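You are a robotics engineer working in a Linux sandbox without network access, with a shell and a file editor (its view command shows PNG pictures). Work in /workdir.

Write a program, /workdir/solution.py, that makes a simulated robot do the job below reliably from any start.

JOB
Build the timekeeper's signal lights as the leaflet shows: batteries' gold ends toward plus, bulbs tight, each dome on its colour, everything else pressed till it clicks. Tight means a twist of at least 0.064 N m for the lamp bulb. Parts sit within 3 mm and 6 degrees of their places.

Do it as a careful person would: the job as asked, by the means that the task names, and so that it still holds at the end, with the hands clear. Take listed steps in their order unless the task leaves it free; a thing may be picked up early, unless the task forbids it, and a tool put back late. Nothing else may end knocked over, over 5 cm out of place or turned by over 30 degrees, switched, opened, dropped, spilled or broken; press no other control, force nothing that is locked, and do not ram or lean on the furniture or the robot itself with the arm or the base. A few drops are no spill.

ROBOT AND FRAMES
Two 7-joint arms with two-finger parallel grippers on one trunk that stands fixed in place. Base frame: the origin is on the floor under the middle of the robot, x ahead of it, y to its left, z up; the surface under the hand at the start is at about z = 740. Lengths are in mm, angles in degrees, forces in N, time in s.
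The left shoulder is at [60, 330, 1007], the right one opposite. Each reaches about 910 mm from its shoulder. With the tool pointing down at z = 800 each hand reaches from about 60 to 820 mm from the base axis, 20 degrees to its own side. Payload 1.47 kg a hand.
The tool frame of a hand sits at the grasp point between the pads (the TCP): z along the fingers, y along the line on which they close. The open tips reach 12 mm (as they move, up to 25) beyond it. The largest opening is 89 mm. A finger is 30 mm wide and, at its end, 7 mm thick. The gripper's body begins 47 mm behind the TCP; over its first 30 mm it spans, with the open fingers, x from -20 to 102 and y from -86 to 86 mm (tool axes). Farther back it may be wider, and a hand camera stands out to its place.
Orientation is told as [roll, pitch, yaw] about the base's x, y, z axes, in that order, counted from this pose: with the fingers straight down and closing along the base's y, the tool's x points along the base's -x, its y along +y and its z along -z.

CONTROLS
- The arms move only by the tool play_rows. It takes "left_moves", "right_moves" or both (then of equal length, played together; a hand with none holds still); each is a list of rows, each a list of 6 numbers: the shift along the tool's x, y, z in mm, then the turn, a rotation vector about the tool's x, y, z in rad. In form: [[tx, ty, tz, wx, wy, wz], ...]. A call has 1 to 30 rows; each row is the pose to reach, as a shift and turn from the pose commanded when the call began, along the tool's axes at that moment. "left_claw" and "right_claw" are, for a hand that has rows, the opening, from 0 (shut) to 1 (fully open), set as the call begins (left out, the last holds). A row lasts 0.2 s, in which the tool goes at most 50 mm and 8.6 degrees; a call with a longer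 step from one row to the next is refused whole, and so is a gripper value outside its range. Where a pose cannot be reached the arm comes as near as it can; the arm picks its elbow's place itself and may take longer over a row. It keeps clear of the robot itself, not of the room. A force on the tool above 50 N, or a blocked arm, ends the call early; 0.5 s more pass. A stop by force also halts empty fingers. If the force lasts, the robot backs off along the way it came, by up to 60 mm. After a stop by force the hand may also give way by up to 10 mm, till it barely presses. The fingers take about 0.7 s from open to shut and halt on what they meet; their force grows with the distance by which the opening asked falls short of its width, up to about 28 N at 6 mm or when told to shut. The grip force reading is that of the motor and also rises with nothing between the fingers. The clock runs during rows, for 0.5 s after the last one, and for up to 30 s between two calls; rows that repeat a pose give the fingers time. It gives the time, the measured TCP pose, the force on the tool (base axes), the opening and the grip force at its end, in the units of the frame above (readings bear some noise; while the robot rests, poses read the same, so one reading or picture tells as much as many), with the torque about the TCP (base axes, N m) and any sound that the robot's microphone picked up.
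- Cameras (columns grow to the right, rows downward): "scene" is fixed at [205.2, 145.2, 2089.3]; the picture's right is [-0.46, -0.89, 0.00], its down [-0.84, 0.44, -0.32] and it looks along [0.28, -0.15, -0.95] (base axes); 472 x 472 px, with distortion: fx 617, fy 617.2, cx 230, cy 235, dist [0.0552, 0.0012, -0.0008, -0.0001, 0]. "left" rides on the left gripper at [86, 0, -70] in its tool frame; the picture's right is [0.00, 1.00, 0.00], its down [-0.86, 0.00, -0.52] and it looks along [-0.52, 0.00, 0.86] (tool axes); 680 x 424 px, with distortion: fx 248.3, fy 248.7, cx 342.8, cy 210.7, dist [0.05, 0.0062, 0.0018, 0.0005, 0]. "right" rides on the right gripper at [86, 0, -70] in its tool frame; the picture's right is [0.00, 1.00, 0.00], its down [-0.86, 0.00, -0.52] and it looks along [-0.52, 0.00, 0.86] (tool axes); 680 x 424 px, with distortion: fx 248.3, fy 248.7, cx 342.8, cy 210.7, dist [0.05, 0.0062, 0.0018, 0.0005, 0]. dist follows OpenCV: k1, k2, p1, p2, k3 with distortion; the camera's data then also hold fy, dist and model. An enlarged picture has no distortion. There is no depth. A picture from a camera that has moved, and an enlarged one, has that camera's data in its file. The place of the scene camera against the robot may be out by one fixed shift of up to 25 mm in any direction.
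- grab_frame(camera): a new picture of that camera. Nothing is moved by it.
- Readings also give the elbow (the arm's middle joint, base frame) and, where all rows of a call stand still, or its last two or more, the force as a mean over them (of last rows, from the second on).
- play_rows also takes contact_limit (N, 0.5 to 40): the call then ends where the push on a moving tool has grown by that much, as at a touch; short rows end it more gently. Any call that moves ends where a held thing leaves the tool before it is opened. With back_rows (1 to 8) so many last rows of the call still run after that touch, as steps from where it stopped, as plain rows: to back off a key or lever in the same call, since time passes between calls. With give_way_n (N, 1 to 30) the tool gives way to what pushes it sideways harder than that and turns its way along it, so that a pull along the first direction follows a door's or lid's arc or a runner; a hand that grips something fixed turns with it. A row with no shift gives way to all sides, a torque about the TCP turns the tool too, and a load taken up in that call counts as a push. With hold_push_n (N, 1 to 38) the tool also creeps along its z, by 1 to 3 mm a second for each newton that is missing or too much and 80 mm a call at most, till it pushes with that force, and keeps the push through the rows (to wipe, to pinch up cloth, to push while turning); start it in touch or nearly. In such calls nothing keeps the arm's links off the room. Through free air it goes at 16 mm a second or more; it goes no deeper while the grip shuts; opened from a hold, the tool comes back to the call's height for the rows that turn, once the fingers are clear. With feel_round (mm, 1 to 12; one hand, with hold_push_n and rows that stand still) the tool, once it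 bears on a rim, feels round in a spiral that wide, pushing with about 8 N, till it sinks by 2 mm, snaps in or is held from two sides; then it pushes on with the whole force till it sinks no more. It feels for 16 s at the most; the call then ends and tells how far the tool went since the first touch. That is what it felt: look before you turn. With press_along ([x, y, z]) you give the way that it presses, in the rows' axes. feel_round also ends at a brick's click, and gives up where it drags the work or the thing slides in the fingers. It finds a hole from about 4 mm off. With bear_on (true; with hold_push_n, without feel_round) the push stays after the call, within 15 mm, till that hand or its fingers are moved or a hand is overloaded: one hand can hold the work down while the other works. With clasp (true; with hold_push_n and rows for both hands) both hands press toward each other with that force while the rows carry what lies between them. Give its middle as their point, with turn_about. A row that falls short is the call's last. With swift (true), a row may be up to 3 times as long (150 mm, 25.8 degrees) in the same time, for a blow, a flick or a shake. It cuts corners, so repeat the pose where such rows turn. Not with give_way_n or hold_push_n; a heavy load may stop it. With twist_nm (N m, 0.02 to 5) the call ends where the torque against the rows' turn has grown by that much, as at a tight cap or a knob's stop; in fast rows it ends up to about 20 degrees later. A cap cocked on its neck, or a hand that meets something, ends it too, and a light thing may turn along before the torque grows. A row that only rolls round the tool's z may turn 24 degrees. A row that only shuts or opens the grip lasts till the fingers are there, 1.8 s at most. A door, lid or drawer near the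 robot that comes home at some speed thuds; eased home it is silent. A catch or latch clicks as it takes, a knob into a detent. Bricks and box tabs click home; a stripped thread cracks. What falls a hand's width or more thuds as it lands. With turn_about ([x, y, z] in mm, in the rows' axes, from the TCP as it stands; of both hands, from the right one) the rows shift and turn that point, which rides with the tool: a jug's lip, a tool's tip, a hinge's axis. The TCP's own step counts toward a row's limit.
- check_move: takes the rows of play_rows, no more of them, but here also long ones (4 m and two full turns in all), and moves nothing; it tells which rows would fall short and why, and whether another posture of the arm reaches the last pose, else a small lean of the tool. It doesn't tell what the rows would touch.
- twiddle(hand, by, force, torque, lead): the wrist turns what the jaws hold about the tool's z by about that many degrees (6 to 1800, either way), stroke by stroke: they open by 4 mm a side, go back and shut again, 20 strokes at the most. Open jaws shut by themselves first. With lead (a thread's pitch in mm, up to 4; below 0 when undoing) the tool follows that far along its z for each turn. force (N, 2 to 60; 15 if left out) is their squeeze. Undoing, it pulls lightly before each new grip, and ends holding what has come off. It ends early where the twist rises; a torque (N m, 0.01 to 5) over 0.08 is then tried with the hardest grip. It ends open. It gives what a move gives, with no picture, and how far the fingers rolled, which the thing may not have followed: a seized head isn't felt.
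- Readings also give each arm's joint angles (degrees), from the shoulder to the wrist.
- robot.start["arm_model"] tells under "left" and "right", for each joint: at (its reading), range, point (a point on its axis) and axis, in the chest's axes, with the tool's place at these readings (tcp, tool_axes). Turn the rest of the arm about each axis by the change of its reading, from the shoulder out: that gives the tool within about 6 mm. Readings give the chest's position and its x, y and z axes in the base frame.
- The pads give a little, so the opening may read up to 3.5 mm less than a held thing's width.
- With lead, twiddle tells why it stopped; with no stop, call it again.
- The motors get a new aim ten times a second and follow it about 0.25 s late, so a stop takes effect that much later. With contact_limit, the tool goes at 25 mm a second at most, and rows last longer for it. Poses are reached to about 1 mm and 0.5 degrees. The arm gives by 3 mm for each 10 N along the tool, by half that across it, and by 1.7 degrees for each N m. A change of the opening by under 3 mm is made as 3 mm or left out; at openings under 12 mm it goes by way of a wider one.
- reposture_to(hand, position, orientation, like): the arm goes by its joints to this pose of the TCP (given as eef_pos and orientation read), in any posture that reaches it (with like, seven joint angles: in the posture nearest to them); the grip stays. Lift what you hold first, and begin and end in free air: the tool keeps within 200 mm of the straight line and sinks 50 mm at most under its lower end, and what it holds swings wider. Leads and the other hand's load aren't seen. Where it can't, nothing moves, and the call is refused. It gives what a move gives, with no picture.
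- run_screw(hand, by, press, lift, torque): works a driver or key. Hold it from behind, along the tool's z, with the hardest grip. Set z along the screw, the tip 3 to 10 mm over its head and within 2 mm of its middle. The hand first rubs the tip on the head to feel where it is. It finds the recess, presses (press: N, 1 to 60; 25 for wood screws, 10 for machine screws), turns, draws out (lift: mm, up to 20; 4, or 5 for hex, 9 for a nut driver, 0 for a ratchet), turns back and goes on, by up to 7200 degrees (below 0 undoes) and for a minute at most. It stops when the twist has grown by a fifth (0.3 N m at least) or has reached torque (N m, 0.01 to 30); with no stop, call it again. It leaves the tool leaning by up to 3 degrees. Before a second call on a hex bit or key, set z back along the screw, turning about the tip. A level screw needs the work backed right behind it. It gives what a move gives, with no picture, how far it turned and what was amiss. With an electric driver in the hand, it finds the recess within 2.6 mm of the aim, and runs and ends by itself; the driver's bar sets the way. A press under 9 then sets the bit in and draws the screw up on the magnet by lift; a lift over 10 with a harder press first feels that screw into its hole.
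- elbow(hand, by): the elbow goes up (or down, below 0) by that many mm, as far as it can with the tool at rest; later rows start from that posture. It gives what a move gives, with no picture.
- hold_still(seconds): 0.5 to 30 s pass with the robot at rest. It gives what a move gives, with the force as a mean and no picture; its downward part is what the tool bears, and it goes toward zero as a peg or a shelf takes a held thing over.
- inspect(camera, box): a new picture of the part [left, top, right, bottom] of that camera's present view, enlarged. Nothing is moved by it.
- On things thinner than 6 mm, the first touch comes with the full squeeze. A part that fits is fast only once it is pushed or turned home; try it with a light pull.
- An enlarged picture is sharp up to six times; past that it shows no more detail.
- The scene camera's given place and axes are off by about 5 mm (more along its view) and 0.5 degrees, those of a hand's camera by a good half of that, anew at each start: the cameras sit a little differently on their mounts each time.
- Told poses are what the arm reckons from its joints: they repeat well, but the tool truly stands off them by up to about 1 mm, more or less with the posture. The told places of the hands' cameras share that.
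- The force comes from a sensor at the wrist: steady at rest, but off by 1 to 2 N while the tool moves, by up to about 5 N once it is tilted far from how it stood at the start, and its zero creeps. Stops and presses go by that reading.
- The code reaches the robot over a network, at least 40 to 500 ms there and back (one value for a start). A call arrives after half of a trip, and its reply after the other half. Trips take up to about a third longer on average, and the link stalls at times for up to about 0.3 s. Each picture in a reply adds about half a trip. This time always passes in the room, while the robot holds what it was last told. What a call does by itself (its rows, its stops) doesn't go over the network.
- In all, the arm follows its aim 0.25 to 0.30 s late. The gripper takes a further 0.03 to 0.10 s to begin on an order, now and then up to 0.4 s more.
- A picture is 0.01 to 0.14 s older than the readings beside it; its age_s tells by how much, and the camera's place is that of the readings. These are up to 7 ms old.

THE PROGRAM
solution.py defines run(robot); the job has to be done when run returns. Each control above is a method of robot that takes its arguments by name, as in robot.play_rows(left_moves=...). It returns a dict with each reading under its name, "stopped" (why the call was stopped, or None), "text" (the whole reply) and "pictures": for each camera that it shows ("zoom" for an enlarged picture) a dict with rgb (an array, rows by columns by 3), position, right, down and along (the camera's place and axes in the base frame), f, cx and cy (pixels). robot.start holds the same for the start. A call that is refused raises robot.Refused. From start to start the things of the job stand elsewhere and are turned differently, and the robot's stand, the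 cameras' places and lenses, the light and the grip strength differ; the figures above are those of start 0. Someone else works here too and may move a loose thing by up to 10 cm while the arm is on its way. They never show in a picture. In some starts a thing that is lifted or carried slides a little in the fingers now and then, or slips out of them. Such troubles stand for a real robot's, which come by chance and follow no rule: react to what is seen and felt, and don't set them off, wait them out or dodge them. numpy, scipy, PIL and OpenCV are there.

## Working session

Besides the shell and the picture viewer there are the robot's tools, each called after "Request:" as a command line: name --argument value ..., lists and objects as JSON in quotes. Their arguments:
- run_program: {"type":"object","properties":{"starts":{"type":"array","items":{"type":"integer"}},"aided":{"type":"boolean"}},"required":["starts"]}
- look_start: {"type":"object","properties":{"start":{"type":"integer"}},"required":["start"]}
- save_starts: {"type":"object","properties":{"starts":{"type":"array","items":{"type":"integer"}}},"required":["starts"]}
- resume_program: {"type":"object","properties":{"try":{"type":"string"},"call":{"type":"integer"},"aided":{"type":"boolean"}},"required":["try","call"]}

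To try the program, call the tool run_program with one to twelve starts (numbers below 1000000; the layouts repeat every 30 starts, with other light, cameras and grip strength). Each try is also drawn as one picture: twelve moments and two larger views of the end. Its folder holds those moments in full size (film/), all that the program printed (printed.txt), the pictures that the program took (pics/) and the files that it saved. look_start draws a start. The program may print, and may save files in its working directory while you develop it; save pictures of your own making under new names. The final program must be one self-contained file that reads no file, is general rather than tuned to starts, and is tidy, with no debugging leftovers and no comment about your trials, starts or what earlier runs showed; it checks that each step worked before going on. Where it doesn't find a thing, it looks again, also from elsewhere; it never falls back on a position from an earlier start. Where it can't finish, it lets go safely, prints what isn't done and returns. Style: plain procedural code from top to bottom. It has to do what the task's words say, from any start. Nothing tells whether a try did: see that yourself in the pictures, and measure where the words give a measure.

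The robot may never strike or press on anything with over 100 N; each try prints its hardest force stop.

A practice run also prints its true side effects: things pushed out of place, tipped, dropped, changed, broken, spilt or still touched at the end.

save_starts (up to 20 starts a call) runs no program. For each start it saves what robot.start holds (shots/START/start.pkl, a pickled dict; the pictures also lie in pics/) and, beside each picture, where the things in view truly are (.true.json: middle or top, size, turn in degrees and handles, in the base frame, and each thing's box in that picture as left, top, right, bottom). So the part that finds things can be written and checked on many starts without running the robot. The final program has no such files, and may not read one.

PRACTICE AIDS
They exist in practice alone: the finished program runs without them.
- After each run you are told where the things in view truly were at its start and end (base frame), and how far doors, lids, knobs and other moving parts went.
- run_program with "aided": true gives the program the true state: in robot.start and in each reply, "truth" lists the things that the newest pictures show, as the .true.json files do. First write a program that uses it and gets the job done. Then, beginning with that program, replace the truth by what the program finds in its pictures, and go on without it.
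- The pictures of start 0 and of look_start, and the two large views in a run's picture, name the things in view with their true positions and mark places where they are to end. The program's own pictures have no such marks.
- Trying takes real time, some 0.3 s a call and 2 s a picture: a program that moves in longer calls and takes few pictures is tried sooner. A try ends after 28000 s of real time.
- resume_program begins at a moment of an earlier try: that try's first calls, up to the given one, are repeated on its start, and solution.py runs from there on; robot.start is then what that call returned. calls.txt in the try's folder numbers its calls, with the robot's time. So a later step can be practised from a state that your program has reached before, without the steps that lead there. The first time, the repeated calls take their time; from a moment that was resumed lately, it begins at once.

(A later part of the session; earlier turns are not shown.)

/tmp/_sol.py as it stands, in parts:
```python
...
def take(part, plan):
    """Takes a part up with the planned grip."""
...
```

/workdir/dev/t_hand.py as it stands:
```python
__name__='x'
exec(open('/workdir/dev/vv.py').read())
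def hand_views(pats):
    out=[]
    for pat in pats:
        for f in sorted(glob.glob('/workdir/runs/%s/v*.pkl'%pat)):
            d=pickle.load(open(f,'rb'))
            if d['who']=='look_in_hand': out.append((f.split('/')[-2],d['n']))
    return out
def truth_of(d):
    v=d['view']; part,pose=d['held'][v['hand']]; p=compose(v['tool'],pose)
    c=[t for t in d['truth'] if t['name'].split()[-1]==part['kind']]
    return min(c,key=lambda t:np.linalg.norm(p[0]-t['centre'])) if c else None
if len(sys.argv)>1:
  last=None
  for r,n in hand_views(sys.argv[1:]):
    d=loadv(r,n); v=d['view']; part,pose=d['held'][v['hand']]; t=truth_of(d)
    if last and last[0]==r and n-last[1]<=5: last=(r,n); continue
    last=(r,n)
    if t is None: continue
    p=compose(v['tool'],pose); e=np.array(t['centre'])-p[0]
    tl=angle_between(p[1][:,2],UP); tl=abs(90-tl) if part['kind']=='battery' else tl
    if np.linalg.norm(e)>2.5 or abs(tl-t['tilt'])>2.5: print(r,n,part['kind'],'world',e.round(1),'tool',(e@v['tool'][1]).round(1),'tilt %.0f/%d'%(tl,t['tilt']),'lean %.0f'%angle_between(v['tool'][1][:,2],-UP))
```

```bash
cd /workdir; grep -n "case ok" runs/032_start1056/log.txt | awk '{print}' | grep -v -E "d\[ ?-?[01]\.[0-9 ]* +-?[01]\.[0-9 ]*\]" | head; sed -n 707,1006p runs/032_start1056/log.txt | grep -v -E "survey/travel|park/travel|fit_in_hand" | cut -c1-220 | head -120; cat dev/b_hand.py
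```

```text
971:    case ok=True d[-13.1  18.6] dyaw -5.23 [0.1 0.7]
!!! Setback: the bulb is not where it was
  #482 1051s <module>/recover play l [615.3  80.1 974.6] F[ 0.3 -0.5 -0.3] op 60.5   J25,24,0,83,-4,69,-122
    case ok=True d[0.2 0.1] dyaw -0.00 [0.4 0.4]
  CHART [('dom', [736.0, 252.0], 0.98), ('dom', [413.0, 125.0], 0.98), ('dom', [742.0, 116.0], 0.75), ('bul', [601.0, 50.0], 0.34)]
    case ok=True d[-0.3 -0.2] dyaw 0.09 [0.1 0.1]
  CHART [('dom', [413.0, 125.0], 0.98), ('dom', [736.0, 252.0], 0.98), ('dom', [742.0, 116.0], 0.75), ('bul', [627.0, 87.0], 0.4)]
    case ok=True d[0. 0.] dyaw -0.00 [0.1 0.2]
  CHART [('dom', [413.0, 125.0], 0.98), ('dom', [736.0, 252.0], 0.98), ('dom', [742.0, 116.0], 0.75), ('bul', [627.0, 87.0], 0.4)]
  #545 1183s go_to_view/travel repo l [597.  136.6 895.4] F[ 0.5  0.2 -0.8] op 60.5   J11,15,5,114,19,37,-58
  #546 1184s go_to_view/travel play l [598.2 137.1 895.1] F[ 0.5  0.3 -1. ] op 60.5   J11,15,5,114,19,37,-57
    fit fit_loose bulb d[0.9 2.9 0. ] rot 0.6 edge 0.10 seen 0.82 est-true [ 10.1  30.6 -24.4] tilt 33
    fit fit_loose bulb d[ 0.6  2.5 -0.4] rot 0.8 edge 0.09 seen 0.79 est-true [  9.8  30.2 -24.8] tilt 33
  #548 1188s go_to_view/travel repo l [633.9  74.9 965. ] F[ 0.1 -0.2 -0.4] op 60.5   J24,36,0,65,-3,81,-34
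    fit fit_loose bulb d[ 0.6  0.1 -0. ] rot 1.1 edge 0.17 seen 0.72 est-true [  9.8  27.8 -24.4] tilt 33
    fit fit_loose bulb d[1.9 1.5 0.5] rot 6.4 edge 0.29 seen 0.74 est-true [ 11.1  29.3 -23.9] tilt 33
  #550 1191s go_to_view/travel repo l [609.1  56.1 979.2] F[-0.2  0.1 -0.4] op 60.5   J26,33,1,68,-3,82,-31
    fit fit_loose bulb d[3.7 3.3 0. ] rot 0.1 edge 0.73 seen 0.73 est-true [-12.5  12.7 -10.2] tilt 33
    fit fit_loose bulb d[3.4 2.4 0.1] rot 3.4 edge 0.72 seen 0.71 est-true [-12.8  11.8 -10.1] tilt 33
  #552 1194s go_to_view/travel repo l [612.8  71.5 964.4] F[ 0.  -0.1  0.1] op 60.5   J25,32,1,71,-3,79,-32
    fit fit_loose bulb d[-0.9 -1.5 -0. ] rot 0.8 edge 0.51 seen 0.78 est-true [-13.2  22.9 -24.4] tilt 33
    fit fit_loose bulb d[-0.9 -1.3 -0. ] rot 1.3 edge 0.43 seen 0.78 est-true [-13.2  23.1 -24.4] tilt 33
    fit fit_loose bulb d[0. 0. 0.] rot 0.1 edge 0.58 seen 0.78 est-true [-11.   22.5 -24.4] tilt 33
    fit fit_loose bulb d[ 0.1 -0.1  0.4] rot 0.4 edge 0.53 seen 0.79 est-true [-10.9  22.4 -24. ] tilt 33
  PLAN bulb [607.   81.5 789.6] cost inf left to_seat True lean 119/165 [628.8  55.4 809. ]
  #554 1203s stroke/set_opening play l [612.9  71.4 964.4] F[-0.2 -0.2  0. ] op 0.0   J25,32,1,71,-3,79,-32
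  #555 1204s stroke/travel repo l [601.4  70.8 870.5] F[ 0.1 -0.1 -0.4] op 0.0   J23,30,2,91,-1,58,-33
  #556 1206s drag_clear/stroke play l [603.8  68.7 862.4] F[-7.8  3.2 23. ] op 0.0   J23,30,2,92,-1,55,-33
  #557 1207s drag_clear/stroke play l [603.9  68.9 862.7] F[0.1 0.2 0.9] op 0.0 {'contact_limit': 3} ['stopped in row 3 (left hand): the force on the tool changed by as much as was asked; the commanded pose now li'] J23,
  #558 1212s drag_clear/stroke play l [536.6 107.7 829.4] F[ 0.2 -0.2  0. ] op 0.0 {'hold_push_n': 4}  J22,20,3,115,-1,43,-34
  #559 1215s drag_clear/stroke play l [536.8 108.2 875. ] F[ 0.2 -0.1 -0.5] op 0.0   J21,15,3,113,0,50,-34
  #560 1217s stroke/set_opening play l [536.7 108.2 874.8] F[ 0.  -0.1 -0.4] op 60.1   J21,15,3,113,0,50,-34
  #561 1218s go_to_view/travel repo l [553.5 146.2 895.5] F[ 0.4  0.5 -0.6] op 60.1   J11,7,5,124,21,35,-59
    fit fit_loose bulb d[0. 0. 0.] rot 0.0 edge 0.00 seen 1.00 est-true [-32.3  35.5 -22.4] tilt 48
    fit fit_loose bulb d[0. 0. 0.] rot 0.0 edge 0.00 seen 1.00 est-true [-32.3  35.5 -22.4] tilt 48
  #563 1221s go_to_view/travel repo l [582.7  82.2 964.9] F[-0.1 -0.4 -0.3] op 60.1   J26,22,0,86,-4,72,-61
    fit fit_loose bulb d[5.3 0.7 0. ] rot 0.4 edge 0.15 seen 1.00 est-true [-27.   36.3 -22.4] tilt 48
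    fit fit_loose bulb d[4.9 0.2 1.1] rot 2.0 edge 0.15 seen 1.00 est-true [-27.3  35.7 -21.3] tilt 48
!!! Setback: the bulb is not where it was
  #565 1224s <module>/recover play l [582.9  80.8 974.7] F[ 0.  -0.2 -0.3] op 60.1   J26,22,0,85,-4,73,-61
    case ok=True d[0.3 0.2] dyaw -0.00 [0.4 0.3]
  CHART [('dom', [736.0, 252.0], 0.98), ('dom', [413.0, 125.0], 0.98), ('dom', [742.0, 116.0], 0.73)]
    case ok=True d[-0.2 -0. ] dyaw -0.01 [0.2 0.3]
  CHART [('dom', [413.0, 125.0], 0.98), ('dom', [736.0, 252.0], 0.98), ('dom', [742.0, 116.0], 0.73), ('bul', [612.0, 78.0], 0.38)]
    case ok=True d[0.1 0.1] dyaw -0.03 [0.3 0.4]
  CHART [('dom', [413.0, 125.0], 0.98), ('dom', [736.0, 252.0], 0.98), ('dom', [742.0, 116.0], 0.73), ('bul', [611.0, 78.0], 0.38)]
  #627 1358s go_to_view/travel repo l [580.8 128.4 909.4] F[ 0.4  0.5 -1. ] op 60.1   J12,11,5,117,19,38,-56
    fit fit_loose bulb d[-0.4 -0.1  0. ] rot 0.0 edge 0.03 seen 0.74 est-true [-4.6 17.8 -8.2] tilt 48
    fit fit_loose bulb d[-0.2 -0.   0.1] rot 0.1 edge 0.04 seen 0.74 est-true [-4.4 17.9 -8.1] tilt 48
  #629 1361s go_to_view/travel repo l [618.2  66.  978.6] F[ 0.   0.1 -0.4] op 60.1   J25,34,1,66,-3,83,-32
    fit fit_loose bulb d[-7.6 -4.2 -0. ] rot 0.0 edge 0.38 seen 0.77 est-true [-11.8  13.6  -8.2] tilt 48
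    fit fit_loose bulb d[-0.3 -0.4 -0.1] rot 0.7 edge 0.07 seen 0.69 est-true [-4.5 17.5 -8.3] tilt 48
    fit fit_loose bulb d[-0.  0.  0.] rot 0.1 edge 0.62 seen 0.84 est-true [-15.5  11.7  -8.2] tilt 48
    fit fit_loose bulb d[0.2 0.1 0.2] rot 1.3 edge 0.61 seen 0.84 est-true [-15.3  11.7  -8. ] tilt 48
  PLAN bulb [599.5  71.7 803.8] cost inf left to_seat True lean 25/165 [628.9  55.5 809. ]
  #631 1371s stroke/set_opening play l [618.   66.1 978.8] F[-0.1  0.  -0.2] op 0.0   J25,34,1,66,-3,83,-32
  #632 1373s stroke/travel repo l [601.1  72.3 891.8] F[ 0.   0.5 -0.4] op 0.0   J23,28,2,90,-1,60,-33
  #633 1374s drag_clear/stroke play l [601.4  72.2 866.6] F[-0.1  0.2 -0.4] op 0.0   J23,30,2,92,-1,57,-33
  #634 1376s drag_clear/stroke play l [601.2  72.3 859.3] F[-0.2  0.   0.4] op 0.0 {'contact_limit': 3} ['stopped in row 7 (left hand): the force on the tool changed by as much as was asked; the commanded pose now li'] J
  #635 1381s drag_clear/stroke play l [601.1 104.4 832.3] F[-0.1 -0.1 -0.3] op 0.0 {'hold_push_n': 4}  J20,30,2,98,-1,51,-36
  #636 1384s drag_clear/stroke play l [601.2 104.5 877.3] F[-0.1  0.  -0.5] op 0.0   J20,27,2,95,-1,57,-36
  #637 1386s stroke/set_opening play l [601.2 104.5 877.1] F[-0.2  0.  -0.4] op 60.1   J20,27,2,95,-1,57,-36
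  #638 1387s go_to_view/travel repo l [600.4 104.8 899.9] F[ 0.1  0.2 -0.5] op 60.1   J20,25,2,94,-1,60,-36
  #639 1389s go_to_view/travel repo l [570.  150.7 909.3] F[ 0.5  0.5 -0.7] op 60.1   J8,8,7,120,19,38,-58
    fit fit_loose bulb d[-0.1  3.  -0. ] rot 0.0 edge 0.15 seen 1.00 est-true [-3.7 33.7  5.8] tilt 117
    fit fit_loose bulb d[0.2 2.3 0.1] rot 1.3 edge 0.13 seen 1.00 est-true [-3.3 32.9  5.9] tilt 117
    fit fit_loose bulb d[-0.  0.  0.] rot 0.0 edge 0.71 seen 1.00 est-true [-7.7  5.1  5.8] tilt 117
    fit fit_loose bulb d[-0.1  0.2  0.8] rot 0.8 edge 0.71 seen 1.00 est-true [-7.8  5.3  6.6] tilt 117
  PLAN bulb [595.3  74.1 803.8] cost inf left to_seat True lean 25/165 [628.9  55.5 809. ]
  #641 1397s stroke/set_opening play l [569.9 150.7 909.1] F[ 0.4  0.3 -0.6] op 0.0   J8,8,7,120,19,38,-58
  #642 1400s stroke/travel repo l [595.6  72.7 892.3] F[ 0.1  0.3 -0.3] op 0.0   J26,27,0,92,0,59,40
  #643 1402s drag_clear/stroke play l [595.9  72.6 867. ] F[ 0.   0.2 -0.1] op 0.0   J26,29,0,94,0,56,40
  #644 1405s drag_clear/stroke play l [595.7  72.6 845.9] F[ 0.1  0.  -0.2] op 0.0 {'contact_limit': 3}  J26,30,0,95,0,53,40
  #645 1410s drag_clear/stroke play l [619.4  95.5 830.9] F[-0.3  0.8  3.1] op 0.0 {'hold_push_n': 4}  J23,34,-1,92,0,53,37
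  #646 1413s drag_clear/stroke play l [618.4  94.9 873.7] F[ 0.   0.  -0.5] op 0.0   J23,31,-1,90,0,58,37
  #647 1414s stroke/set_opening play l [618.4  94.9 873.6] F[ 0.  -0.1 -0.7] op 60.1   J23,31,-1,90,0,58,37
  #648 1416s go_to_view/travel repo l [618.   95.2 899.6] F[ 0.4 -0.1 -0.6] op 60.1   J23,29,-1,88,0,62,37
  #649 1417s go_to_view/travel repo l [556.7  94.1 908.9] F[ 1.5 -0.7 -0.5] op 60.1   J29,8,-2,122,-15,33,39
    fit fit_loose bulb d[-1.3 -1.8 -0. ] rot 0.0 edge 0.12 seen 1.00 est-true [ 3.8 16.1  5.8] tilt 118
    fit fit_loose bulb d[-1.  -1.6 -0.8] rot 1.5 edge 0.12 seen 1.00 est-true [ 4.1 16.3  5.1] tilt 118
  #651 1421s go_to_view/travel repo l [627.  101.3 978.7] F[-0.3  0.2 -0.4] op 60.1   J20,31,0,71,3,80,49
    fit fit_loose bulb d[-1.4  0.7  0. ] rot 0.0 edge 0.20 seen 1.00 est-true [ 3.7 18.7  5.8] tilt 118
    fit fit_loose bulb d[-1.3  0.8  0.8] rot 0.5 edge 0.18 seen 1.00 est-true [ 3.8 18.7  6.6] tilt 118
!!! Setback: the bulb is not where it was
  #653 1423s <module>/recover play l [627.1 101.5 988.6] F[-0.2  0.  -0.7] op 60.1   J20,31,0,70,3,81,49
    case ok=True d[-0.1 -0.3] dyaw -0.02 [0.2 0.1]
  CHART [('dom', [736.0, 252.0], 0.97), ('dom', [414.0, 125.0], 0.98), ('dom', [743.0, 117.0], 0.74), ('bul', [602.0, 88.0], 0.45)]
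    case ok=True d[-0.1 -0. ] dyaw 0.08 [0.1 0. ]
  CHART [('dom', [414.0, 125.0], 0.98), ('dom', [736.0, 252.0], 0.97), ('dom', [743.0, 117.0], 0.74), ('bul', [602.0, 85.0], 0.46)]
    case ok=True d[0.1 0. ] dyaw -0.05 [0.1 0.1]
  CHART [('dom', [414.0, 125.0], 0.98), ('dom', [736.0, 252.0], 0.97), ('dom', [743.0, 117.0], 0.74), ('bul', [602.0, 85.0], 0.45)]
  #715 1554s go_to_view/travel repo l [573.6 135.9 909.1] F[ 0.6  0.3 -0.9] op 60.1   J12,10,4,119,20,38,-57
  #716 1556s go_to_view/travel play l [573.2 134.8 909.2] F[ 0.7  0.4 -0.7] op 60.1   J12,10,4,119,20,38,-57
    fit fit_loose bulb d[ 0.1 -0.8  0. ] rot 0.0 edge 0.62 seen 1.00 est-true [-7.5  7.7  5.8] tilt 118
    fit fit_loose bulb d[ 0.2 -0.7  0.7] rot 0.6 edge 0.63 seen 1.00 est-true [-7.4  7.8  6.5] tilt 118
  #718 1559s go_to_view/travel repo l [608.9  72.2 979.2] F[-0.1  0.  -0.4] op 60.1   J27,31,-1,71,-2,81,-33
    fit fit_loose bulb d[ 0.1 -0.6  0. ] rot 0.0 edge 0.61 seen 1.00 est-true [-7.5  7.9  5.8] tilt 118
    fit fit_loose bulb d[ 0.8 -0.5  0.3] rot 3.5 edge 0.60 seen 1.00 est-true [-6.7  8.   6.1] tilt 118
  #720 1562s go_to_view/travel repo l [619.1  73.3 964.8] F[-0.5 -0.1 -0.1] op 60.1   J26,33,-1,70,-2,80,-33
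    fit fit_loose bulb d[0.1 0.1 0. ] rot 1.0 edge 0.61 seen 0.93 est-true [ 1.7  9.7 -8.4] tilt 118
    fit fit_loose bulb d[ 0.2 -0.   0.4] rot 1.2 edge 0.62 seen 0.93 est-true [ 1.8  9.6 -8. ] tilt 118
    fit fit_loose bulb d[ 0. -0.  0.] rot 0.1 edge 0.61 seen 0.93 est-true [ 1.7  9.7 -8.4] tilt 118
    fit fit_loose bulb d[ 0.1 -0.2  0.4] rot 0.2 edge 0.62 seen 0.93 est-true [ 1.9  9.6 -8. ] tilt 118
  PLAN bulb [611.7  85.7 789.6] cost inf left to_seat True lean 119/165 [628.8  55.2 809. ]
  #722 1571s stroke/set_opening play l [618.8  73.3 964.8] F[-0.2 -0.2 -0.2] op 0.0   J26,33,-1,70,-2,80,-33
  #723 1575s stroke/travel repo l [599.5  82.9 870.5] F[ 0.2 -0.2 -0.1] op 0.0   J26,29,-1,93,0,57,129
  #724 1577s drag_clear/stroke play l [599.7  83.1 845.8] F[ 0.  -0.1 -0.5] op 0.0   J26,31,-1,95,0,54,129
  #725 1580s drag_clear/stroke play l [600.   82.6 832.8] F[ 0.3 -0.3  0.3] op 0.0 {'contact_limit': 3} ['stopped in row 9 (left hand): the force on the tool changed by as much as was asked; the commanded pose now li'] J
  #726 1584s drag_clear/stroke play l [547.8 127.9 821.5] F[  6.8 -13.1   2. ] op 0.0 {'hold_push_n': 4}  J24,21,-2,115,1,42,125
  #727 1587s drag_clear/stroke play l [544.9 137.  861.3] F[-0.3 -0.1 -0.2] op 0.0  ['heard: pop'] J24,16,-3,113,1,49,125
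  #728 1589s stroke/set_opening play l [544.9 137.1 861.2] F[-0.2 -0.1 -0.3] op 60.1   J24,16,-3,113,1,49,125
  #729 1591s go_to_view/travel repo l [562.3  54.8 894.4] F[ 1.6 -1.  -0.3] op 60.1   J40,25,-5,96,-19,61,104
  #730 1592s go_to_view/travel play l [562.3  55.3 894.8] F[ 1.3 -1.  -0.1] op 60.1   J40,25,-5,97,-19,61,104
    fit fit_loose bulb d[-1.4  0.5 -0. ] rot 0.7 edge 0.10 seen 1.00 est-true [-35.5  -5.   -0.4] tilt 76
    fit fit_loose bulb d[-0.4  0.6 -0. ] rot 0.4 edge 0.12 seen 1.00 est-true [-34.4  -4.9  -0.4] tilt 76
  #732 1595s go_to_view/travel repo l [591.7 119.1 964.9] F[ 0.2 -0.4 -0.5] op 60.1   J19,18,0,94,4,65,108
    fit fit_loose bulb d[-0.1  1.  -0. ] rot 0.0 edge 0.09 seen 1.00 est-true [-34.2  -4.5  -0.4] tilt 76
    fit fit_loose bulb d[-1.1  1.3 -1.2] rot 1.1 edge 0.08 seen 1.00 est-true [-35.2  -4.2  -1.6] tilt 76
  #734 1598s go_to_view/travel repo l [597.   80.7 964.8] F[-0.1 -0.6 -0.4] op 60.1   J21,22,1,88,3,67,112
    fit fit_loose bulb d[ 0.1 -1.6  0. ] rot 1.2 edge 0.51 seen 0.85 est-true [-29.  -45.6  -0.4] tilt 76
    fit fit_loose bulb d[ 0.6 -1.2  1. ] rot 2.0 edge 0.54 seen 0.77 est-true [-28.5 -45.3   0.6] tilt 76
import sys
args=sys.argv[1:]; sys.argv=sys.argv[:1]
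exec(open('/workdir/dev/t_hand.py').read())
import os
from multiprocessing import Pool
def dataset():
    if os.path.exists('/tmp/hand_ds.pkl'): return pickle.load(open('/tmp/hand_ds.pkl','rb'))
    out=[];last=None
    for r,n in hand_views(['014_*','015_*','016_*','018_*']):
        first=not(last and last[0]==r and n-last[1]<=5); last=(r,n)
        if not first: continue
        d=loadv(r,n); v=d['view']; part,pose=d['held'][v['hand']]; t=truth_of(d)
        if t is None or t['tilt']>150: continue
        out.append((r,n,part['kind']))
    pickle.dump(out,open('/tmp/hand_ds.pkl','wb')); return out
def old(view,part,pose):
    tool=view['tool']
    view["unhidden"] = cv2.erode(np.ones(view["rgb"].shape[:2], np.float32), np.ones((7, 7)), borderValue=0)
    fits = [fit_part([view], part, compose(tool, pose), (1.5, 1, 1.5, 0.7, 1.5, 0.7), reaches=(3, 2, 1.2, 1.2), axes=tool[1])]
    if fits[0][1] < 0.8:
        for pitch in (0, -20, 20):
            start = nudged(compose(tool, pose), np.array([0, 0, 0, 0, pitch, 0]), tool[1])
            slid, on_edge, seen = fit_part([view], part, start, (8, 1, 8, 1.5, 15, 1.5), reaches=(9, 6, 4, 2.5, 1.5, 1.2), axes=tool[1])
            fits.append((slid, on_edge - 0.1, seen))
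    return max(fits, key=lambda fit: fit[1])[:2]
def new(view,part,pose): return fit_in_hand(view,part,pose)
def errs(part,est,ref):
    kind=part['kind']; lo=np.array([0,0,-KINDS[kind]['half'][2]*(kind!='battery')])
    e=place(est,lo)-place(ref,lo)
    return np.linalg.norm(e[:2]),e[2],angle_between(est[1][:,2],ref[1][:,2])
def one(job):
    r,n,kind=job; d=loadv(r,n); v=d['view']; part,pose=d['held'][v['hand']]; t=truth_of(d); tool=v['tool']
    rng=np.random.default_rng(n); out=[]
    p=compose(tool,pose); tl=angle_between(p[1][:,2],UP); tl=abs(90-tl) if kind=='battery' else tl
    real=np.linalg.norm(np.array(t['centre'])-p[0])>3.5 or abs(tl-t['tilt'])>6
    ref=p
    f=globals()[args[0]]
    def fresh(): return {k:x for k,x in v.items() if k!='unhidden'}
    est,sc=f(fresh(),part,pose); out.append(('real' if real else 'none',)+errs(part,est,ref)+(sc,))
    if real: return job,out
    g=tool[1].T@-UP; g=unit((g+[0,0,1]*np.array(rng.random()))*[1,0,1])
    for mode in ('shift','pitch'):
        sh=g*rng.uniform(3,7)*(mode=='shift'); a=rng.choice([-1,1])*rng.uniform(8,15)*(mode=='pitch')
        c=np.array([0,0,tip_length(width_of(part))-8]); Rr=turn([0,1,0],a)
        bad=(c+Rr@(pose[0]-c)-sh,Rr@pose[1])
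        est,sc=f(fresh(),part,bad); out.append((mode,)+errs(part,est,ref)+(sc,))
    return job,out
if __name__=='x':
    ds=[j for j in dataset() if len(args)<2 or j[2] in args[1:]]
    import multiprocessing as mp
    sys.modules['x']=sys.modules['__main__']
    with mp.get_context('fork').Pool(2) as P: res=P.map(one,ds)
    pickle.dump(res,open('/tmp/hand_res.pkl','wb'))
    for kind in KINDS:
        for mode in ('none','shift','pitch'):
            a=np.array([o[1:] for j,out in res if j[2]==kind for o in out if o[0]==mode])
            if len(a): print('%-9s %-5s n%3d lat med %.1f >2.5:%2d >4:%2d | dz>3:%2d | tilt>4:%2d >7:%2d | score min %.2f p10 %.2f med %.2f'%(kind,mode,len(a),np.median(a[:,0]),(a[:,0]>2.5).sum(),(a[:,0]>4).sum(),(abs(a[:,1])>3).sum(),(a[:,2]>4).sum(),(a[:,2]>7).sum(),a[:,3].min(),np.percentile(a[:,3],10),np.median(a[:,3])))
    for j,out in res:
        if out[0][0]=='real' or out[0][1]>3 or out[0][3]>5: print(j,out[0][0],np.array(out[0][1:]))
```

```bash
cd /workdir; cat dev/t_hand.py | head -50; cat dev/vv.py; ls runs | sed 's/_start.*//' | uniq -c; df -h /workdir | tail -1
```

```text
__name__='x'
exec(open('/workdir/dev/vv.py').read())
def hand_views(pats):
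    out=[]
    for pat in pats:
        for f in sorted(glob.glob('/workdir/runs/%s/v*.pkl'%pat)):
            d=pickle.load(open(f,'rb'))
            if d['who']=='look_in_hand': out.append((f.split('/')[-2],d['n']))
    return out
def truth_of(d):
    v=d['view']; part,pose=d['held'][v['hand']]; p=compose(v['tool'],pose)
    c=[t for t in d['truth'] if t['name'].split()[-1]==part['kind']]
    return min(c,key=lambda t:np.linalg.norm(p[0]-t['centre'])) if c else None
if len(sys.argv)>1:
  last=None
  for r,n in hand_views(sys.argv[1:]):
    d=loadv(r,n); v=d['view']; part,pose=d['held'][v['hand']]; t=truth_of(d)
    if last and last[0]==r and n-last[1]<=5: last=(r,n); continue
    last=(r,n)
    if t is None: continue
    p=compose(v['tool'],pose); e=np.array(t['centre'])-p[0]
    tl=angle_between(p[1][:,2],UP); tl=abs(90-tl) if part['kind']=='battery' else tl
    if np.linalg.norm(e)>2.5 or abs(tl-t['tilt'])>2.5: print(r,n,part['kind'],'world',e.round(1),'tool',(e@v['tool'][1]).round(1),'tilt %.0f/%d'%(tl,t['tilt']),'lean %.0f'%angle_between(v['tool'][1][:,2],-UP))
exec(open('/workdir/dev/off0.py').read())
_BAL={}
def set_balance(run):
    if run not in _BAL:
        balance.update({h:np.ones(3,np.float32) for h in HANDS}); V=[]
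        for f in sorted(glob.glob('/workdir/runs/%s/v*.pkl'%run))[:6]:
            v=pickle.load(open(f,'rb'))['view']; v['rgb']=cv2.imdecode(v['png'],1); V.append(v)
        if len({v['hand'] for v in V})==2 and not os.environ.get('NOBAL'): balance_colours(V)
        _BAL[run]=dict(balance)
    balance.update(_BAL[run])
import os
def loadv(run,n):
    set_balance(run)
    d=pickle.load(open('/workdir/runs/%s/v%04d.pkl'%(run,n),'rb')); v=d['view']
    v['rgb']=cv2.imdecode(v['png'],1); return d
def label(im,t):
    im=np.ascontiguousarray(im); cv2.putText(im,t,(3,14),0,0.5,(255,255,0),1); return im
def montage(ims,cols,path='/tmp/m.png',w=None):
    if w: ims=[cv2.resize(i,(w,int(w*ims[0].shape[0]/ims[0].shape[1])),interpolation=cv2.INTER_AREA) for i in ims]
    ims=list(ims)
    while len(ims)%cols: ims.append(ims[0]*0)
    cv2.imwrite(path,np.vstack([np.hstack(ims[i:i+cols]) for i in range(0,len(ims),cols)])[...,::-1])
if __name__=='__main__':
    ims=[]
    for a in sys.argv[3:]:
        r,n=a.split(':'); 
        if '_' not in r: r=sys.argv[1]+'_start'+r
        d=loadv(r,int(n)); ims.append(label(cv2.resize(d['view']['rgb'],(453,283),interpolation=cv2.INTER_AREA),a+' '+d['who']+'/'+d['by']))
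    montage(ims,int(sys.argv[2]))
      1 003
      1 004
      1 005
      1 006
      1 007
      1 008
      1 009
      1 010
      1 011
      1 012
      1 013
      2 014
     12 015
      2 016
      1 017
      8 018
      3 019
      8 020
     10 021
      1 022
     11 023
      1 024
      1 025
      8 026
      8 032
/dev/vda        252G  9.8G   72G  13% /
```

```bash
cd /workdir; python3 dev/t_hand.py '014_*' '015_*' '016_*' '018_*' '019_*' '020_*' '021_*' '023_*' '026_*' '032_*'
```

```text
016_start3 373 dome world [ 0.9 -1.1 -3.7] tool [ 3.1 -0.1  2.5] tilt 0/3 lean 30
018_start1 79 battery world [-0.7  0.  -1.1] tool [-0.7 -0.   1.2] tilt 0/4 lean 0
018_start2 249 bulb world [ 1.  -0.1 -2.4] tool [ 1.6 -0.1  2.1] tilt 0/0 lean 15
018_start4 113 cover world [-0.4 -0.  -4. ] tool [0.1 0.4 4. ] tilt 0/0 lean 0
018_start4 332 bulb world [0.3 0.1 1.1] tool [ 0.9  0.3 -0.7] tilt 0/3 lean 45
018_start5 101 battery world [-0.3 -0.4 -0.2] tool [0.3 0.4 0.2] tilt 0/13 lean 0
018_start5 299 bulb world [-0.3  0.9  1.2] tool [ 1.3 -0.8 -0.2] tilt 0/4 lean 60
018_start5 413 bulb world [-0.6 -0.4  0.4] tool [ 0.1  0.6 -0.6] tilt 0/3 lean 60
018_start6 167 cap world [-0.7  1.6 -0.2] tool [-1.7 -0.1  0.2] tilt 0/180 lean 0
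018_start6 177 cap world [ 0.4  0.1 -2.6] tool [ 0.6 -0.4  2.5] tilt 0/179 lean 11
018_start6 205 cap world [1.4 0.7 0.2] tool [ 0.8 -1.4 -0.2] tilt 0/180 lean 0
018_start6 215 cap world [ 0.7  0.3 -3.1] tool [ 1.  -0.7  2.9] tilt 0/170 lean 10
018_start6 244 cap world [1.5 0.1 0.9] tool [ 1.5 -0.2 -0.9] tilt 0/180 lean 0
018_start6 253 cap world [ 1.9  2.  -2.9] tool [ 2.3 -2.1  2.6] tilt 0/170 lean 10
018_start6 281 cap world [1.  1.8 0.2] tool [ 1.7 -1.1 -0.2] tilt 0/179 lean 0
018_start6 291 cap world [ 1.   1.5 -3.6] tool [ 2.2 -0.8  3.3] tilt 0/170 lean 10
018_start6 319 cap world [0.7 1.  0.4] tool [ 1.2  0.1 -0.4] tilt 0/180 lean 0
018_start6 328 cap world [ 1.3  4.4 -1.3] tool [ 4.4 -1.3  1.2] tilt 0/179 lean 1
018_start6 356 cap world [0.8 0.6 0.1] tool [ 0.7  0.8 -0.1] tilt 0/180 lean 0
018_start6 365 cap world [ 0.6  4.7 -1.2] tool [4.8 0.4 1.1] tilt 0/179 lean 1
018_start6 393 cap world [ 1.1  1.5 -0. ] tool [-1.7  0.9  0. ] tilt 0/180 lean 0
018_start6 402 cap world [-1.1  0.2 -3. ] tool [1.4 0.7 2.8] tilt 0/180 lean 10
018_start6 432 cap world [-0.7  1.2  1.4] tool [ 1.4 -0.1 -1.4] tilt 0/180 lean 0
018_start6 441 cap world [-2.7  2.4 -1.2] tool [ 3.4 -1.2  1.1] tilt 0/179 lean 1
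018_start8 49 battery world [-2.3  0.9 -0.4] tool [-2.3 -0.9  0.4] tilt 0/0 lean 0
018_start8 297 bulb world [-0.5  0.6 -2.7] tool [0.3 0.6 2.7] tilt 0/4 lean 15
020_start10 223 cover world [-0.2 -3.7 -0.8] tool [ 2.6  0.1 -2.7] tilt 90/92 lean 60
020_start11 170 battery world [ 0.4 -1.9  0.2] tool [ 1.9 -0.4 -0.2] tilt 0/68 lean 0
020_start12 143 battery world [-0.3 -0.8  1.1] tool [-0.8 -0.3 -1.1] tilt 0/173 lean 0
020_start14 142 battery world [-0.1  0.1 -0.5] tool [ 0.1 -0.1  0.5] tilt 0/23 lean 0
020_start4 90 bulb world [0.6 0.1 0. ] tool [0.3 0.2 0.4] tilt 0/3 lean 60
020_start9 93 bulb world [-0.4 -0.  -0.1] tool [-0.3 -0.2 -0.2] tilt 0/4 lean 60
021_start16 79 battery world [-1.3 -0.1 -1.2] tool [-1.3  0.1  1.2] tilt 0/16 lean 0
021_start16 98 battery world [ 0.   1.4 -0.5] tool [-1.4 -0.   0.5] tilt 0/37 lean 0
021_start18 87 battery world [ 0.7 -0.2 -0.8] tool [ 0.2 -0.6  0.8] tilt 0/21 lean 0
021_start21 518 dome world [ 1.7 -0.4  0.1] tool [0.9 0.8 1.3] tilt 0/3 lean 60
021_start21 562 dome world [-2.  -1.5  2.2] tool [ 0.7 -0.5 -3.2] tilt 0/3 lean 60
021_start22 78 battery world [ 0.2  0.1 -1.7] tool [ 0.2 -0.1  1.7] tilt 0/9 lean 0
021_start22 97 battery world [ 0.  -0.2 -0.2] tool [ 0.2 -0.   0.2] tilt 0/29 lean 0
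021_start22 313 bulb world [ 1.1  1.  -4.5] tool [-2.2 -0.3  4.2] tilt 1/2 lean 46
021_start22 344 bulb world [-0.3  0.6 -0.9] tool [-0.5 -0.   1. ] tilt 0/3 lean 60
021_start22 500 dome world [-0.4 -1.8  1.8] tool [ 1.8  0.4 -1.8] tilt 0/0 lean 0
021_start23 82 battery world [ 0.5 -1.4 -3.5] tool [ 1.4 -0.4  3.5] tilt 0/0 lean 0
023_start10 143 battery world [-0.3 -0.6  1.1] tool [-1.1 -0.3 -0.6] tilt 0/94 lean 30
023_start13 137 battery world [ 0.6  0.2 -0.3] tool [0.2 0.6 0.3] tilt 0/21 lean 0
023_start13 191 battery world [-0.1  0.3 -1. ] tool [-0.3  0.1  1. ] tilt 0/3 lean 0
023_start28 74 battery world [0.6 1.  0.3] tool [ 0.4 -1.1 -0.3] tilt 0/28 lean 0
023_start29 187 cap world [-1.8 -2.7  2.1] tool [ 3.1 -0.6 -2.1] tilt 90/88 lean 0
023_start29 452 bulb world [ 1.9 -0.2  1.1] tool [-2.1  0.3 -0.5] tilt 0/5 lean 15
023_start3 91 battery world [ 0.3  0.8 -0.5] tool [-0.7 -0.4  0.5] tilt 0/12 lean 0
023_start5 87 battery world [-0.2 -0.5  0.6] tool [-0.5 -0.2 -0.6] tilt 0/23 lean 0
023_start5 143 battery world [-0.3 -1.1  0.1] tool [ 0.9  0.3 -0.6] tilt 0/26 lean 30
026_start13 142 battery world [ 0.2 -0.3 -1.1] tool [ 0.2 -0.2  1.1] tilt 0/117 lean 0
026_start31 141 battery world [-0.4  0.1  0.2] tool [ 0.4  0.1 -0.2] tilt 0/59 lean 0
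026_start31 335 reflector world [ 0.1 -2.9  0.4] tool [ 2.9 -0.3 -0.4] tilt 0/0 lean 0
026_start31 730 dome world [ 0.5  1.5 -5. ] tool [ 1.4 -0.7  5. ] tilt 90/90 lean 0
026_start32 83 battery world [-0.8  1.9 -1.6] tool [-0.8  0.8  2.3] tilt 0/23 lean 30
026_start38 83 battery world [-0.3 -0.2 -0.4] tool [0.2 0.3 0.4] tilt 0/58 lean 0
026_start38 102 battery world [-0.5 -0.1 -0.3] tool [-0.5  0.1  0.3] tilt 0/80 lean 0
026_start38 121 battery world [-0.1 -0.2  1.7] tool [-0.1  0.2 -1.7] tilt 0/96 lean 0
026_start38 140 battery world [ 0.4  0.2 -0.5] tool [0.5 0.1 0.5] tilt 0/96 lean 0
026_start38 158 battery world [-0.6 -0.6  0.1] tool [-0.9  0.  -0.1] tilt 0/67 lean 0
026_start38 177 battery world [-0.1 -0.3  0. ] tool [-0.3  0.1 -0. ] tilt 0/67 lean 0
026_start38 196 battery world [ 0.2 -1.4 -0.1] tool [-0.9  1.1  0.1] tilt 0/68 lean 0
026_start38 216 battery world [ 0.  -0.3  0.6] tool [ 0.3 -0.  -0.6] tilt 0/69 lean 0
026_start38 235 battery world [-0.2 -1.4 -0.8] tool [1.4 0.2 0.8] tilt 0/86 lean 0
026_start38 254 battery world [-0.1 -0.8  0.3] tool [-0.8 -0.1 -0.3] tilt 0/73 lean 0
026_start38 273 battery world [-0.2 -0.9 -0.6] tool [-0.9 -0.2  0.6] tilt 0/75 lean 0
026_start38 292 battery world [ 0.2 -0.8 -0.3] tool [ 0.8 -0.2  0.3] tilt 0/45 lean 0
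026_start38 310 battery world [-0.3 -0.9 -0.6] tool [0.9 0.3 0.6] tilt 0/45 lean 0
026_start38 328 battery world [-0.1 -0.5 -0.8] tool [0.5 0.1 0.8] tilt 0/45 lean 0
026_start38 347 battery world [-0.1 -1.   0.3] tool [ 1.   0.1 -0.3] tilt 0/45 lean 0
026_start38 366 battery world [ 1.3 -0.8 -0.4] tool [-1.4  0.4  0.4] tilt 0/44 lean 0
026_start38 385 battery world [ 0.8 -0.9 -1. ] tool [-1.2 -0.   1. ] tilt 0/45 lean 0
026_start38 404 battery world [ 0.9 -0.9 -1. ] tool [-1.2  0.   1. ] tilt 0/44 lean 0
026_start38 423 battery world [ 0.2 -1.2 -1.1] tool [-1.  -0.8  1.1] tilt 0/45 lean 0
026_start38 443 battery world [ 1.  -0.3 -0.5] tool [ 0.9 -0.5  0.5] tilt 0/45 lean 0
026_start38 462 battery world [ 0.5 -0.4 -0.7] tool [ 0.6 -0.1  0.7] tilt 0/45 lean 0
026_start38 481 battery world [ 0.3 -0.4 -0.7] tool [0.5 0.1 0.7] tilt 0/45 lean 0
026_start38 562 battery world [-1.4 -0.1 -0.6] tool [-1.4  0.1  0.6] tilt 0/44 lean 0
026_start38 581 battery world [ 0.6  0.1 -0.6] tool [ 0.6 -0.1  0.6] tilt 0/53 lean 0
026_start38 600 battery world [ 0.2 -0.6 -0.4] tool [0.2 0.6 0.4] tilt 0/22 lean 0
026_start38 619 battery world [-0.6 -0.2  0.1] tool [-0.6  0.2 -0.1] tilt 0/22 lean 0
026_start38 638 battery world [ 0.2  0.1 -0.5] tool [-0.1 -0.2  0.5] tilt 0/26 lean 0
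026_start38 657 battery world [-1.1 -0.9 -0.2] tool [-1.5 -0.1  0.2] tilt 0/16 lean 0
026_start38 676 battery world [-1.2  0.1 -0.4] tool [-0.8 -0.9  0.4] tilt 0/38 lean 0
026_start38 695 battery world [-0.8 -1.1 -0.1] tool [-1.3  0.2  0.1] tilt 0/68 lean 0
026_start38 714 battery world [ 0.3  0.  -0.2] tool [0.  0.3 0.2] tilt 0/68 lean 0
026_start38 733 battery world [ 0.  -0.6  0. ] tool [-0.6 -0.  -0. ] tilt 0/67 lean 0
026_start38 752 battery world [-0.1 -1.2  0.4] tool [-1.2 -0.1 -0.4] tilt 0/68 lean 0
026_start38 770 battery world [-0.1 -0.7 -1.8] tool [0.7 0.1 1.8] tilt 0/67 lean 0
026_start5 87 battery world [-0.7 -0.1  0.1] tool [-0.1 -0.7 -0.1] tilt 0/162 lean 0
026_start5 140 battery world [-0.  -0.8 -0.9] tool [-0.8 -0.1  0.9] tilt 0/180 lean 0
026_start5 475 reflector world [ 0.4 -2.   3.1] tool [ 1.9 -0.3 -3.1] tilt 0/1 lean 0
026_start52 101 battery world [0.4 0.2 0.2] tool [ 0.1  0.4 -0.3] tilt 0/66 lean 45
026_start52 163 battery world [-0.1 -0.1 -0.9] tool [-0.   0.1  0.9] tilt 0/45 lean 0
026_start52 182 battery world [ 0.1 -0.9  0.9] tool [ 0.9 -0.1 -0.9] tilt 0/45 lean 0
026_start52 667 bulb world [-2.  -1.4 -1. ] tool [ 2.6 -0.2 -0.3] tilt 0/11 lean 30
026_start52 874 dome world [3.2 1.8 2.1] tool [ 3.9  1.  -1.1] tilt 0/12 lean 15
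032_start1056 49 battery world [-0.1  0.1  0. ] tool [ 0.1 -0.1 -0. ] tilt 0/3 lean 0
032_start1056 1029 dome world [-1.4 -0.4  0.3] tool [-1.4  0.4 -0.3] tilt 90/93 lean 0
032_start1065 171 reflector world [ 0.2 -1.2  4.3] tool [ 1.2 -0.2 -4.3] tilt 0/0 lean 0
032_start1065 359 dome world [1.7 2.  0.6] tool [ 0.7  0.5 -2.5] tilt 0/0 lean 60
032_start1091 51 battery world [-0.6 -0.2  0.5] tool [-0.2 -0.6 -0.6] tilt 0/156 lean 0
```

```bash
cd /workdir; for d in runs/01[5689]_* runs/02[01]_* runs/032_*; do grep -H -B3 -E "slipped out|left the tool|leaves the tool|slipped" $d/log.txt 2>/dev/null | grep -v "fit " | cut -c1-230 | sed 's/runs\///; s/\/log.txt//' ; done | head -90; cat dev/x_drop.py
```

```text
018_start5-  #126 220s bring/take play l [686.4 381.3 813.7] F[-0.1 -0.1 -0.4] op 55.1   J-3,40,-1,85,0,54,75
018_start5-  #127 223s bring/take play l [686.3 381.6 773.2] F[ 0.  -0.1 -0.3] op 55.1 {'contact_limit': 6}  J-4,43,0,86,0,49,76
018_start5-  #128 225s bring/take play l [686.4 381.5 773.4] F[ 0.  -0.1 -0.3] op 40.9   J-4,43,0,86,0,49,76
018_start5:  #129 227s bring/take play l [686.2 381.3 823.9] F[-0.2 -0.4 -0.6] op 23.5  ['stopped in row 6 (left hand): the held thing left the tool; the commanded pose is now the measured one'] J-4,39,0,85,0,55,76
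018_start5-  #130 228s set_in_seat/travel repo l [686.5 381.3 858.9] F[-0.3  0.3 -0.6] op 0.0   J-4,36,0,83,0,59,76
018_start5-  #131 232s set_in_seat/travel repo l [534.2  92.7 898.8] F[ 0.1  0.  -0.5] op 0.0   J25,15,0,109,0,55,-61
018_start5:!!! Setback: the cover has slipped out
018_start6-  #134 229s bring/take play l [458.1 440.2 769.4] F[-0.3 -0.5  0.3] op 32.0   J-8,11,-6,140,3,27,61
018_start6-  #135 231s bring/take play l [458.3 439.9 819.1] F[-0.3  0.   0.2] op 32.0   J-7,3,-7,139,1,36,62
018_start6-  #136 232s set_in_seat/travel repo l [458.4 439.4 860.4] F[-0.5 -0.1  0.1] op 32.0   J-7,-1,-7,137,0,43,63
018_start6:  #137 233s set_in_seat/travel repo l [502.6 375.3 867.2] F[-0.2 -3.6  0.1] op 0.0  ['heard: thud', 'stopped (left hand): the held thing left the tool; the commanded pose is now the measured one'] J-2,3,-2,
018_start6:!!!   [137] travel ['heard: thud', 'stopped (left hand): the held thing left the tool; the commanded pose is now the measured one']
018_start6:!!! Setback: the arm stopped on its way: stopped (left hand): the held thing left the tool; the commanded pose is now the measured one
018_start8-  #590 1121s bring/take play l [786.4 366.4 811.2] F[-0.6  1.   0.8] op 67.9   J-12,52,6,102,-15,-34,2
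018_start8-  #591 1124s bring/take play l [786.4 367.1 771.9] F[-0.2  1.2  0.6] op 67.9 {'contact_limit': 6}  J-11,58,5,99,-14,-37,1
018_start8-  #592 1126s bring/take play l [786.3 367.1 771.9] F[-0.3  1.2  0.4] op 54.0   J-11,58,5,99,-14,-37,1
018_start8:  #593 1127s bring/take play l [785.6 366.7 820.7] F[-0.6  1.1  0.7] op 0.0  ['stopped in row 6 (left hand): the held thing left the tool; the commanded pose is now the measured one'] J-12,50,6,103,-15,-33,
--
018_start8-  #595 1131s set_in_seat/travel repo l [646.1 200.  962. ] F[-0.7  0.8  0.4] op 0.0   J9,9,5,117,-32,27,-24
018_start8-  #596 1132s set_in_seat/travel repo l [477.1 133.7 999.4] F[-0.8  0.8  0. ] op 0.0   J20,0,18,114,-31,74,-68
018_start8-  #597 1134s set_in_seat/travel repo l [477.4 134.2 935.3] F[-0.6  0.4  0.3] op 0.0   J37,3,1,120,-33,65,-62
018_start8:!!! Setback: the dome has slipped out
020_start10-  #49 108s bring/after play l [412.1  21.3 847.2] F[-0.3  0.1  0.2] op 31.2   J40,9,0,127,0,43,95
020_start10-  #50 109s bring/after play l [412.1  21.4 847.1] F[-0.5  0.   0. ] op 0.0   J40,9,0,127,0,43,95
020_start10-!!! INJECTED drop of battery from 65 at [411.8  21.5 753. ]
020_start10:!!! Setback: the battery has slipped out
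--
020_start10-  #109 223s bring/after play l [409.1 249.1 840. ] F[-0.8  0.8 -0.1] op 31.2   J12,-8,0,150,0,38,-26
020_start10-  #110 225s bring/after play l [408.9 249.2 839.8] F[-0.7  0.8 -0.3] op 0.0   J12,-8,0,150,0,38,-26
020_start10-!!! INJECTED drop of battery from 58 at [409.4 249.  753. ]
020_start10:!!! Setback: the battery has slipped out
--
020_start10-!!!   [175] after ['heard: thud']
020_start10-  #176 350s bring/after play l [627.9 325.4 899.8] F[-0.2  0.3 -0.2] op 0.0   J0,22,0,99,0,58,-7
020_start10-!!! INJECTED drop of cover from 115 at [628.  325.8 756. ]
020_start10:!!! Setback: the cover has slipped out
020_start11-!!!   [49] after ['heard: thud']
020_start11-  #50 104s bring/after play l [543.8 320.2 897.2] F[-0.4 -0.7 -0.2] op 0.0   J0,7,0,120,0,52,0
020_start11-!!! INJECTED drop of battery from 115 at [544.2 320.4 753.1]
020_start11:!!! Setback: the battery has slipped out
--
020_start11-  #137 267s bring/after play l [676.4 319.9 851.9] F[-0.6 -0.7 -0.6] op 32.0   J0,50,1,59,0,85,15
020_start11-  #138 268s bring/after play l [676.3 319.9 851.7] F[-0.6 -0.8 -0.8] op 0.0   J0,50,1,59,0,85,15
020_start11-!!! INJECTED drop of battery from 65 at [670.4 319.8 753.9]
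020_start11:!!! Setback: the battery has slipped out
--
020_start11-  #198 374s bring/after play l [776.2 318.9 850.8] F[ 0.  -0.9 -0.9] op 47.2   J0,66,0,33,0,80,-34
020_start11-  #199 376s bring/after play l [776.2 318.9 850.8] F[ 0.  -0.9 -0.8] op 0.0   J0,66,0,33,0,80,-34
020_start11-!!! INJECTED drop of cover from 65 at [775.9 319.  756.1]
020_start11:!!! Setback: the cover has slipped out
--
020_start11-  #259 486s bring/after play l [470.8 206.  842.4] F[-0.2 -1.1  0. ] op 37.6   J17,3,0,135,0,40,83
020_start11-  #260 488s bring/after play l [470.7 206.  842.1] F[-0.2 -1.1 -0.2] op 0.0   J17,3,0,135,0,40,83
020_start11-!!! INJECTED drop of cap from 58 at [470.8 206.1 749.5]
020_start11:!!! Setback: the cap has slipped out
--
020_start11-!!!   [321] after ['heard: thud']
020_start11-  #322 610s bring/after play r [ 608.1 -299.6  875.3] F[-0.3  0.   0.5] op 0.0   J3,12,0,122,-2,29,8
020_start11-!!! INJECTED drop of reflector from 90 at [ 615.2 -300.1  748.2]
020_start11:!!! Setback: the reflector has slipped out
--
020_start11-  #380 709s bring/after play r [ 605.5 -353.1  844.2] F[-0.5  0.   0.9] op 47.2   J-2,22,0,108,0,49,14
020_start11-  #381 711s bring/after play r [ 605.5 -353.   844.3] F[-0.5 -0.1  0.9] op 0.0   J-1,22,0,108,0,49,14
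020_start11-!!! INJECTED drop of reflector from 58 at [ 612.3 -354.9  748.4]
020_start11:!!! Setback: the reflector has slipped out
--
020_start11-!!!   [434] after ['heard: thud']
020_start11-  #435 804s bring/after play r [ 709.9 -345.7  899.6] F[-0.6  0.   0.9] op 0.0   J-1,39,0,71,0,68,15
020_start11-!!! INJECTED drop of reflector from 115 at [ 709.5 -345.6  748.2]
020_start11:!!! Setback: the reflector has slipped out
--
020_start11-  #491 904s bring/after play l [501.8 133.2 849.6] F[-0.9 -1.8 -0.2] op 34.7   J13,9,5,128,22,39,91
020_start11-  #492 906s bring/after play l [501.7 133.1 849.4] F[-0.8 -1.8 -0.3] op 0.0   J13,9,6,128,22,39,91
020_start11-!!! INJECTED drop of bulb from 65 at [501.8 117.5 751.9]
020_start11:!!! Setback: the bulb has slipped out
--
020_start11-!!!   [565] after ['heard: thud']
020_start11-  #566 1086s bring/after play r [ 496.1 -160.   898.8] F[-0.7  0.2  0.2] op 0.0   J9,6,5,121,18,56,69
020_start11-!!! INJECTED drop of bulb from 115 at [ 489.8 -145.8  751.6]
020_start11:!!! Setback: the bulb has slipped out
--
020_start11-  #636 1254s bring/after play r [367.2 -92.4 848.7] F[-1.  0.  0.] op 34.4   J38,-8,3,150,-25,32,-98
020_start11-  #637 1256s bring/after play r [367.2 -92.4 848.6] F[-0.9  0.   0. ] op 0.0   J38,-8,3,150,-25,32,-98
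020_start11-!!! INJECTED drop of bulb from 65 at [382.2 -96.8 751.6]
020_start11:!!! Setback: the bulb has slipped out
--
020_start11-  #708 1452s bring/after play r [ 780.9 -180.2  847.3] F[-1.3  0.   0.6] op 59.6   J17,61,-3,45,-11,67,-110
020_start11-  #709 1454s bring/after play r [ 780.8 -180.2  847. ] F[-1.2  0.   0.5] op 0.0   J17,61,-3,45,-11,67,-110
020_start11-!!! INJECTED drop of dome from 58 at [ 782.5 -182.   767.4]
020_start11:!!! Setback: the dome has slipped out

# drop injection: every part is let go once, 50 to 115 mm over where it lay
def inject(probability, seed):
    rng, done = np.random.default_rng(seed), set()
    def after(r, b, part, plan):
        if DEV['step'] in done: return
        done.add(DEV['step'])
        if rng.random() > probability: return
        hand = plan['hand']; more = rng.choice([8, 15, 40, 65])
        move(hand, raised(aim[hand], more), step=12, rest=0)
        play(hand, [raised(aim[hand], 3 * k) for k in range(1, 5)], width_of(part) + 6)
        play(hand, [aim[hand]] * 3, 0)
        print('INJECTED drop of', part['kind'], 'from', 50 + more, 'at', part['pose'][0])
        check_grip(hand)
    _wrap('take', None, after)
```

```bash
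cd /workdir; grep -H -E "^  #.*left the tool" runs/*/log.txt | cut -c1-130 | sed 's/runs\///; s/\/log.txt//'; echo; for r in 014 015 016 018 019 020 021 023 026 032; do echo $r $(ls -d runs/${r}_* | wc -l) runs, takes: $(cat runs/${r}_*/log.txt | grep -c "bring/take.*contact_limit"); done
```

```text
018_start5:  #129 227s bring/take play l [686.2 381.3 823.9] F[-0.2 -0.4 -0.6] op 23.5  ['stopped in row 6 (left hand
018_start6:  #137 233s set_in_seat/travel repo l [502.6 375.3 867.2] F[-0.2 -3.6  0.1] op 0.0  ['heard: thud', 'stopp
018_start8:  #593 1127s bring/take play l [785.6 366.7 820.7] F[-0.6  1.1  0.7] op 0.0  ['stopped in row 6 (left hand
021_start21:  #484 991s bring/take play r [410.4  15.1 821.2] F[-0.6 -0.8  0.8] op 0.0  ['stopped in row 6 (right han
022_start17:  #199 340s <module>/ease_off play r [605.5  16.8 819.1] F[ 0.2 -0.1 -0.3] op 26.8 {'hold_push_n': 1.5} [
023_start13:  #44 109s bring/take play l [740.5 232.4 821.5] F[-0.1 -0.3  0.3] op 0.0  ['stopped in row 6 (left hand)
023_start13:  #105 244s travel_above/travel repo l [658.8 108.1 874.2] F[-1.4 -2.9  0.1] op 0.0  ['stopped (left hand
023_start28:  #44 118s bring/take play l [394.7 344.  820.3] F[ 0.  -0.2 -0.1] op 0.0  ['stopped in row 6 (left hand)
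023_start29:  #155 343s travel_above/travel repo l [672.3  91.4 883.2] F[-2.4 -4.2  0.3] op 0.0  ['stopped (left hand
023_start3:  #721 1427s bring/after play r [778.2 -69.8 898.3] F[-0.4 -0.1 -0.9] op 29.1  ['heard: thud', 'stopped in
023_start5:  #202 414s lay_down/travel repo l [430.8 460.7 950.3] F[ 0.3  0.  -0.6] op 0.0  ['heard: thud', 'stopped 
026_start13:  #886 1706s bring/after play l [720.3 159.2 866.2] F[-0.6 -0.7 -0.3] op 12.9  ['stopped in row 4 (left h
026_start38:  #497 932s lay_down/travel repo l [451.4 420.8 859.3] F[-0.5 -0.4 -0.2] op 0.0  ['stopped (left hand): t
026_start6:  #239 455s travel_above/travel repo l [553.9 105.9 885.1] F[-2.1 -4.3  0.6] op 0.0  ['stopped (left hand)

014 2 runs, takes: 0
015 12 runs, takes: 0
016 2 runs, takes: 29
018 8 runs, takes: 113
019 3 runs, takes: 0
020 8 runs, takes: 81
021 10 runs, takes: 149
023 11 runs, takes: 178
026 8 runs, takes: 212
032 8 runs, takes: 116cat: 'runs/014_*/log.txt': No such file or directory
cat: 'runs/015_*/log.txt': No such file or directory
```

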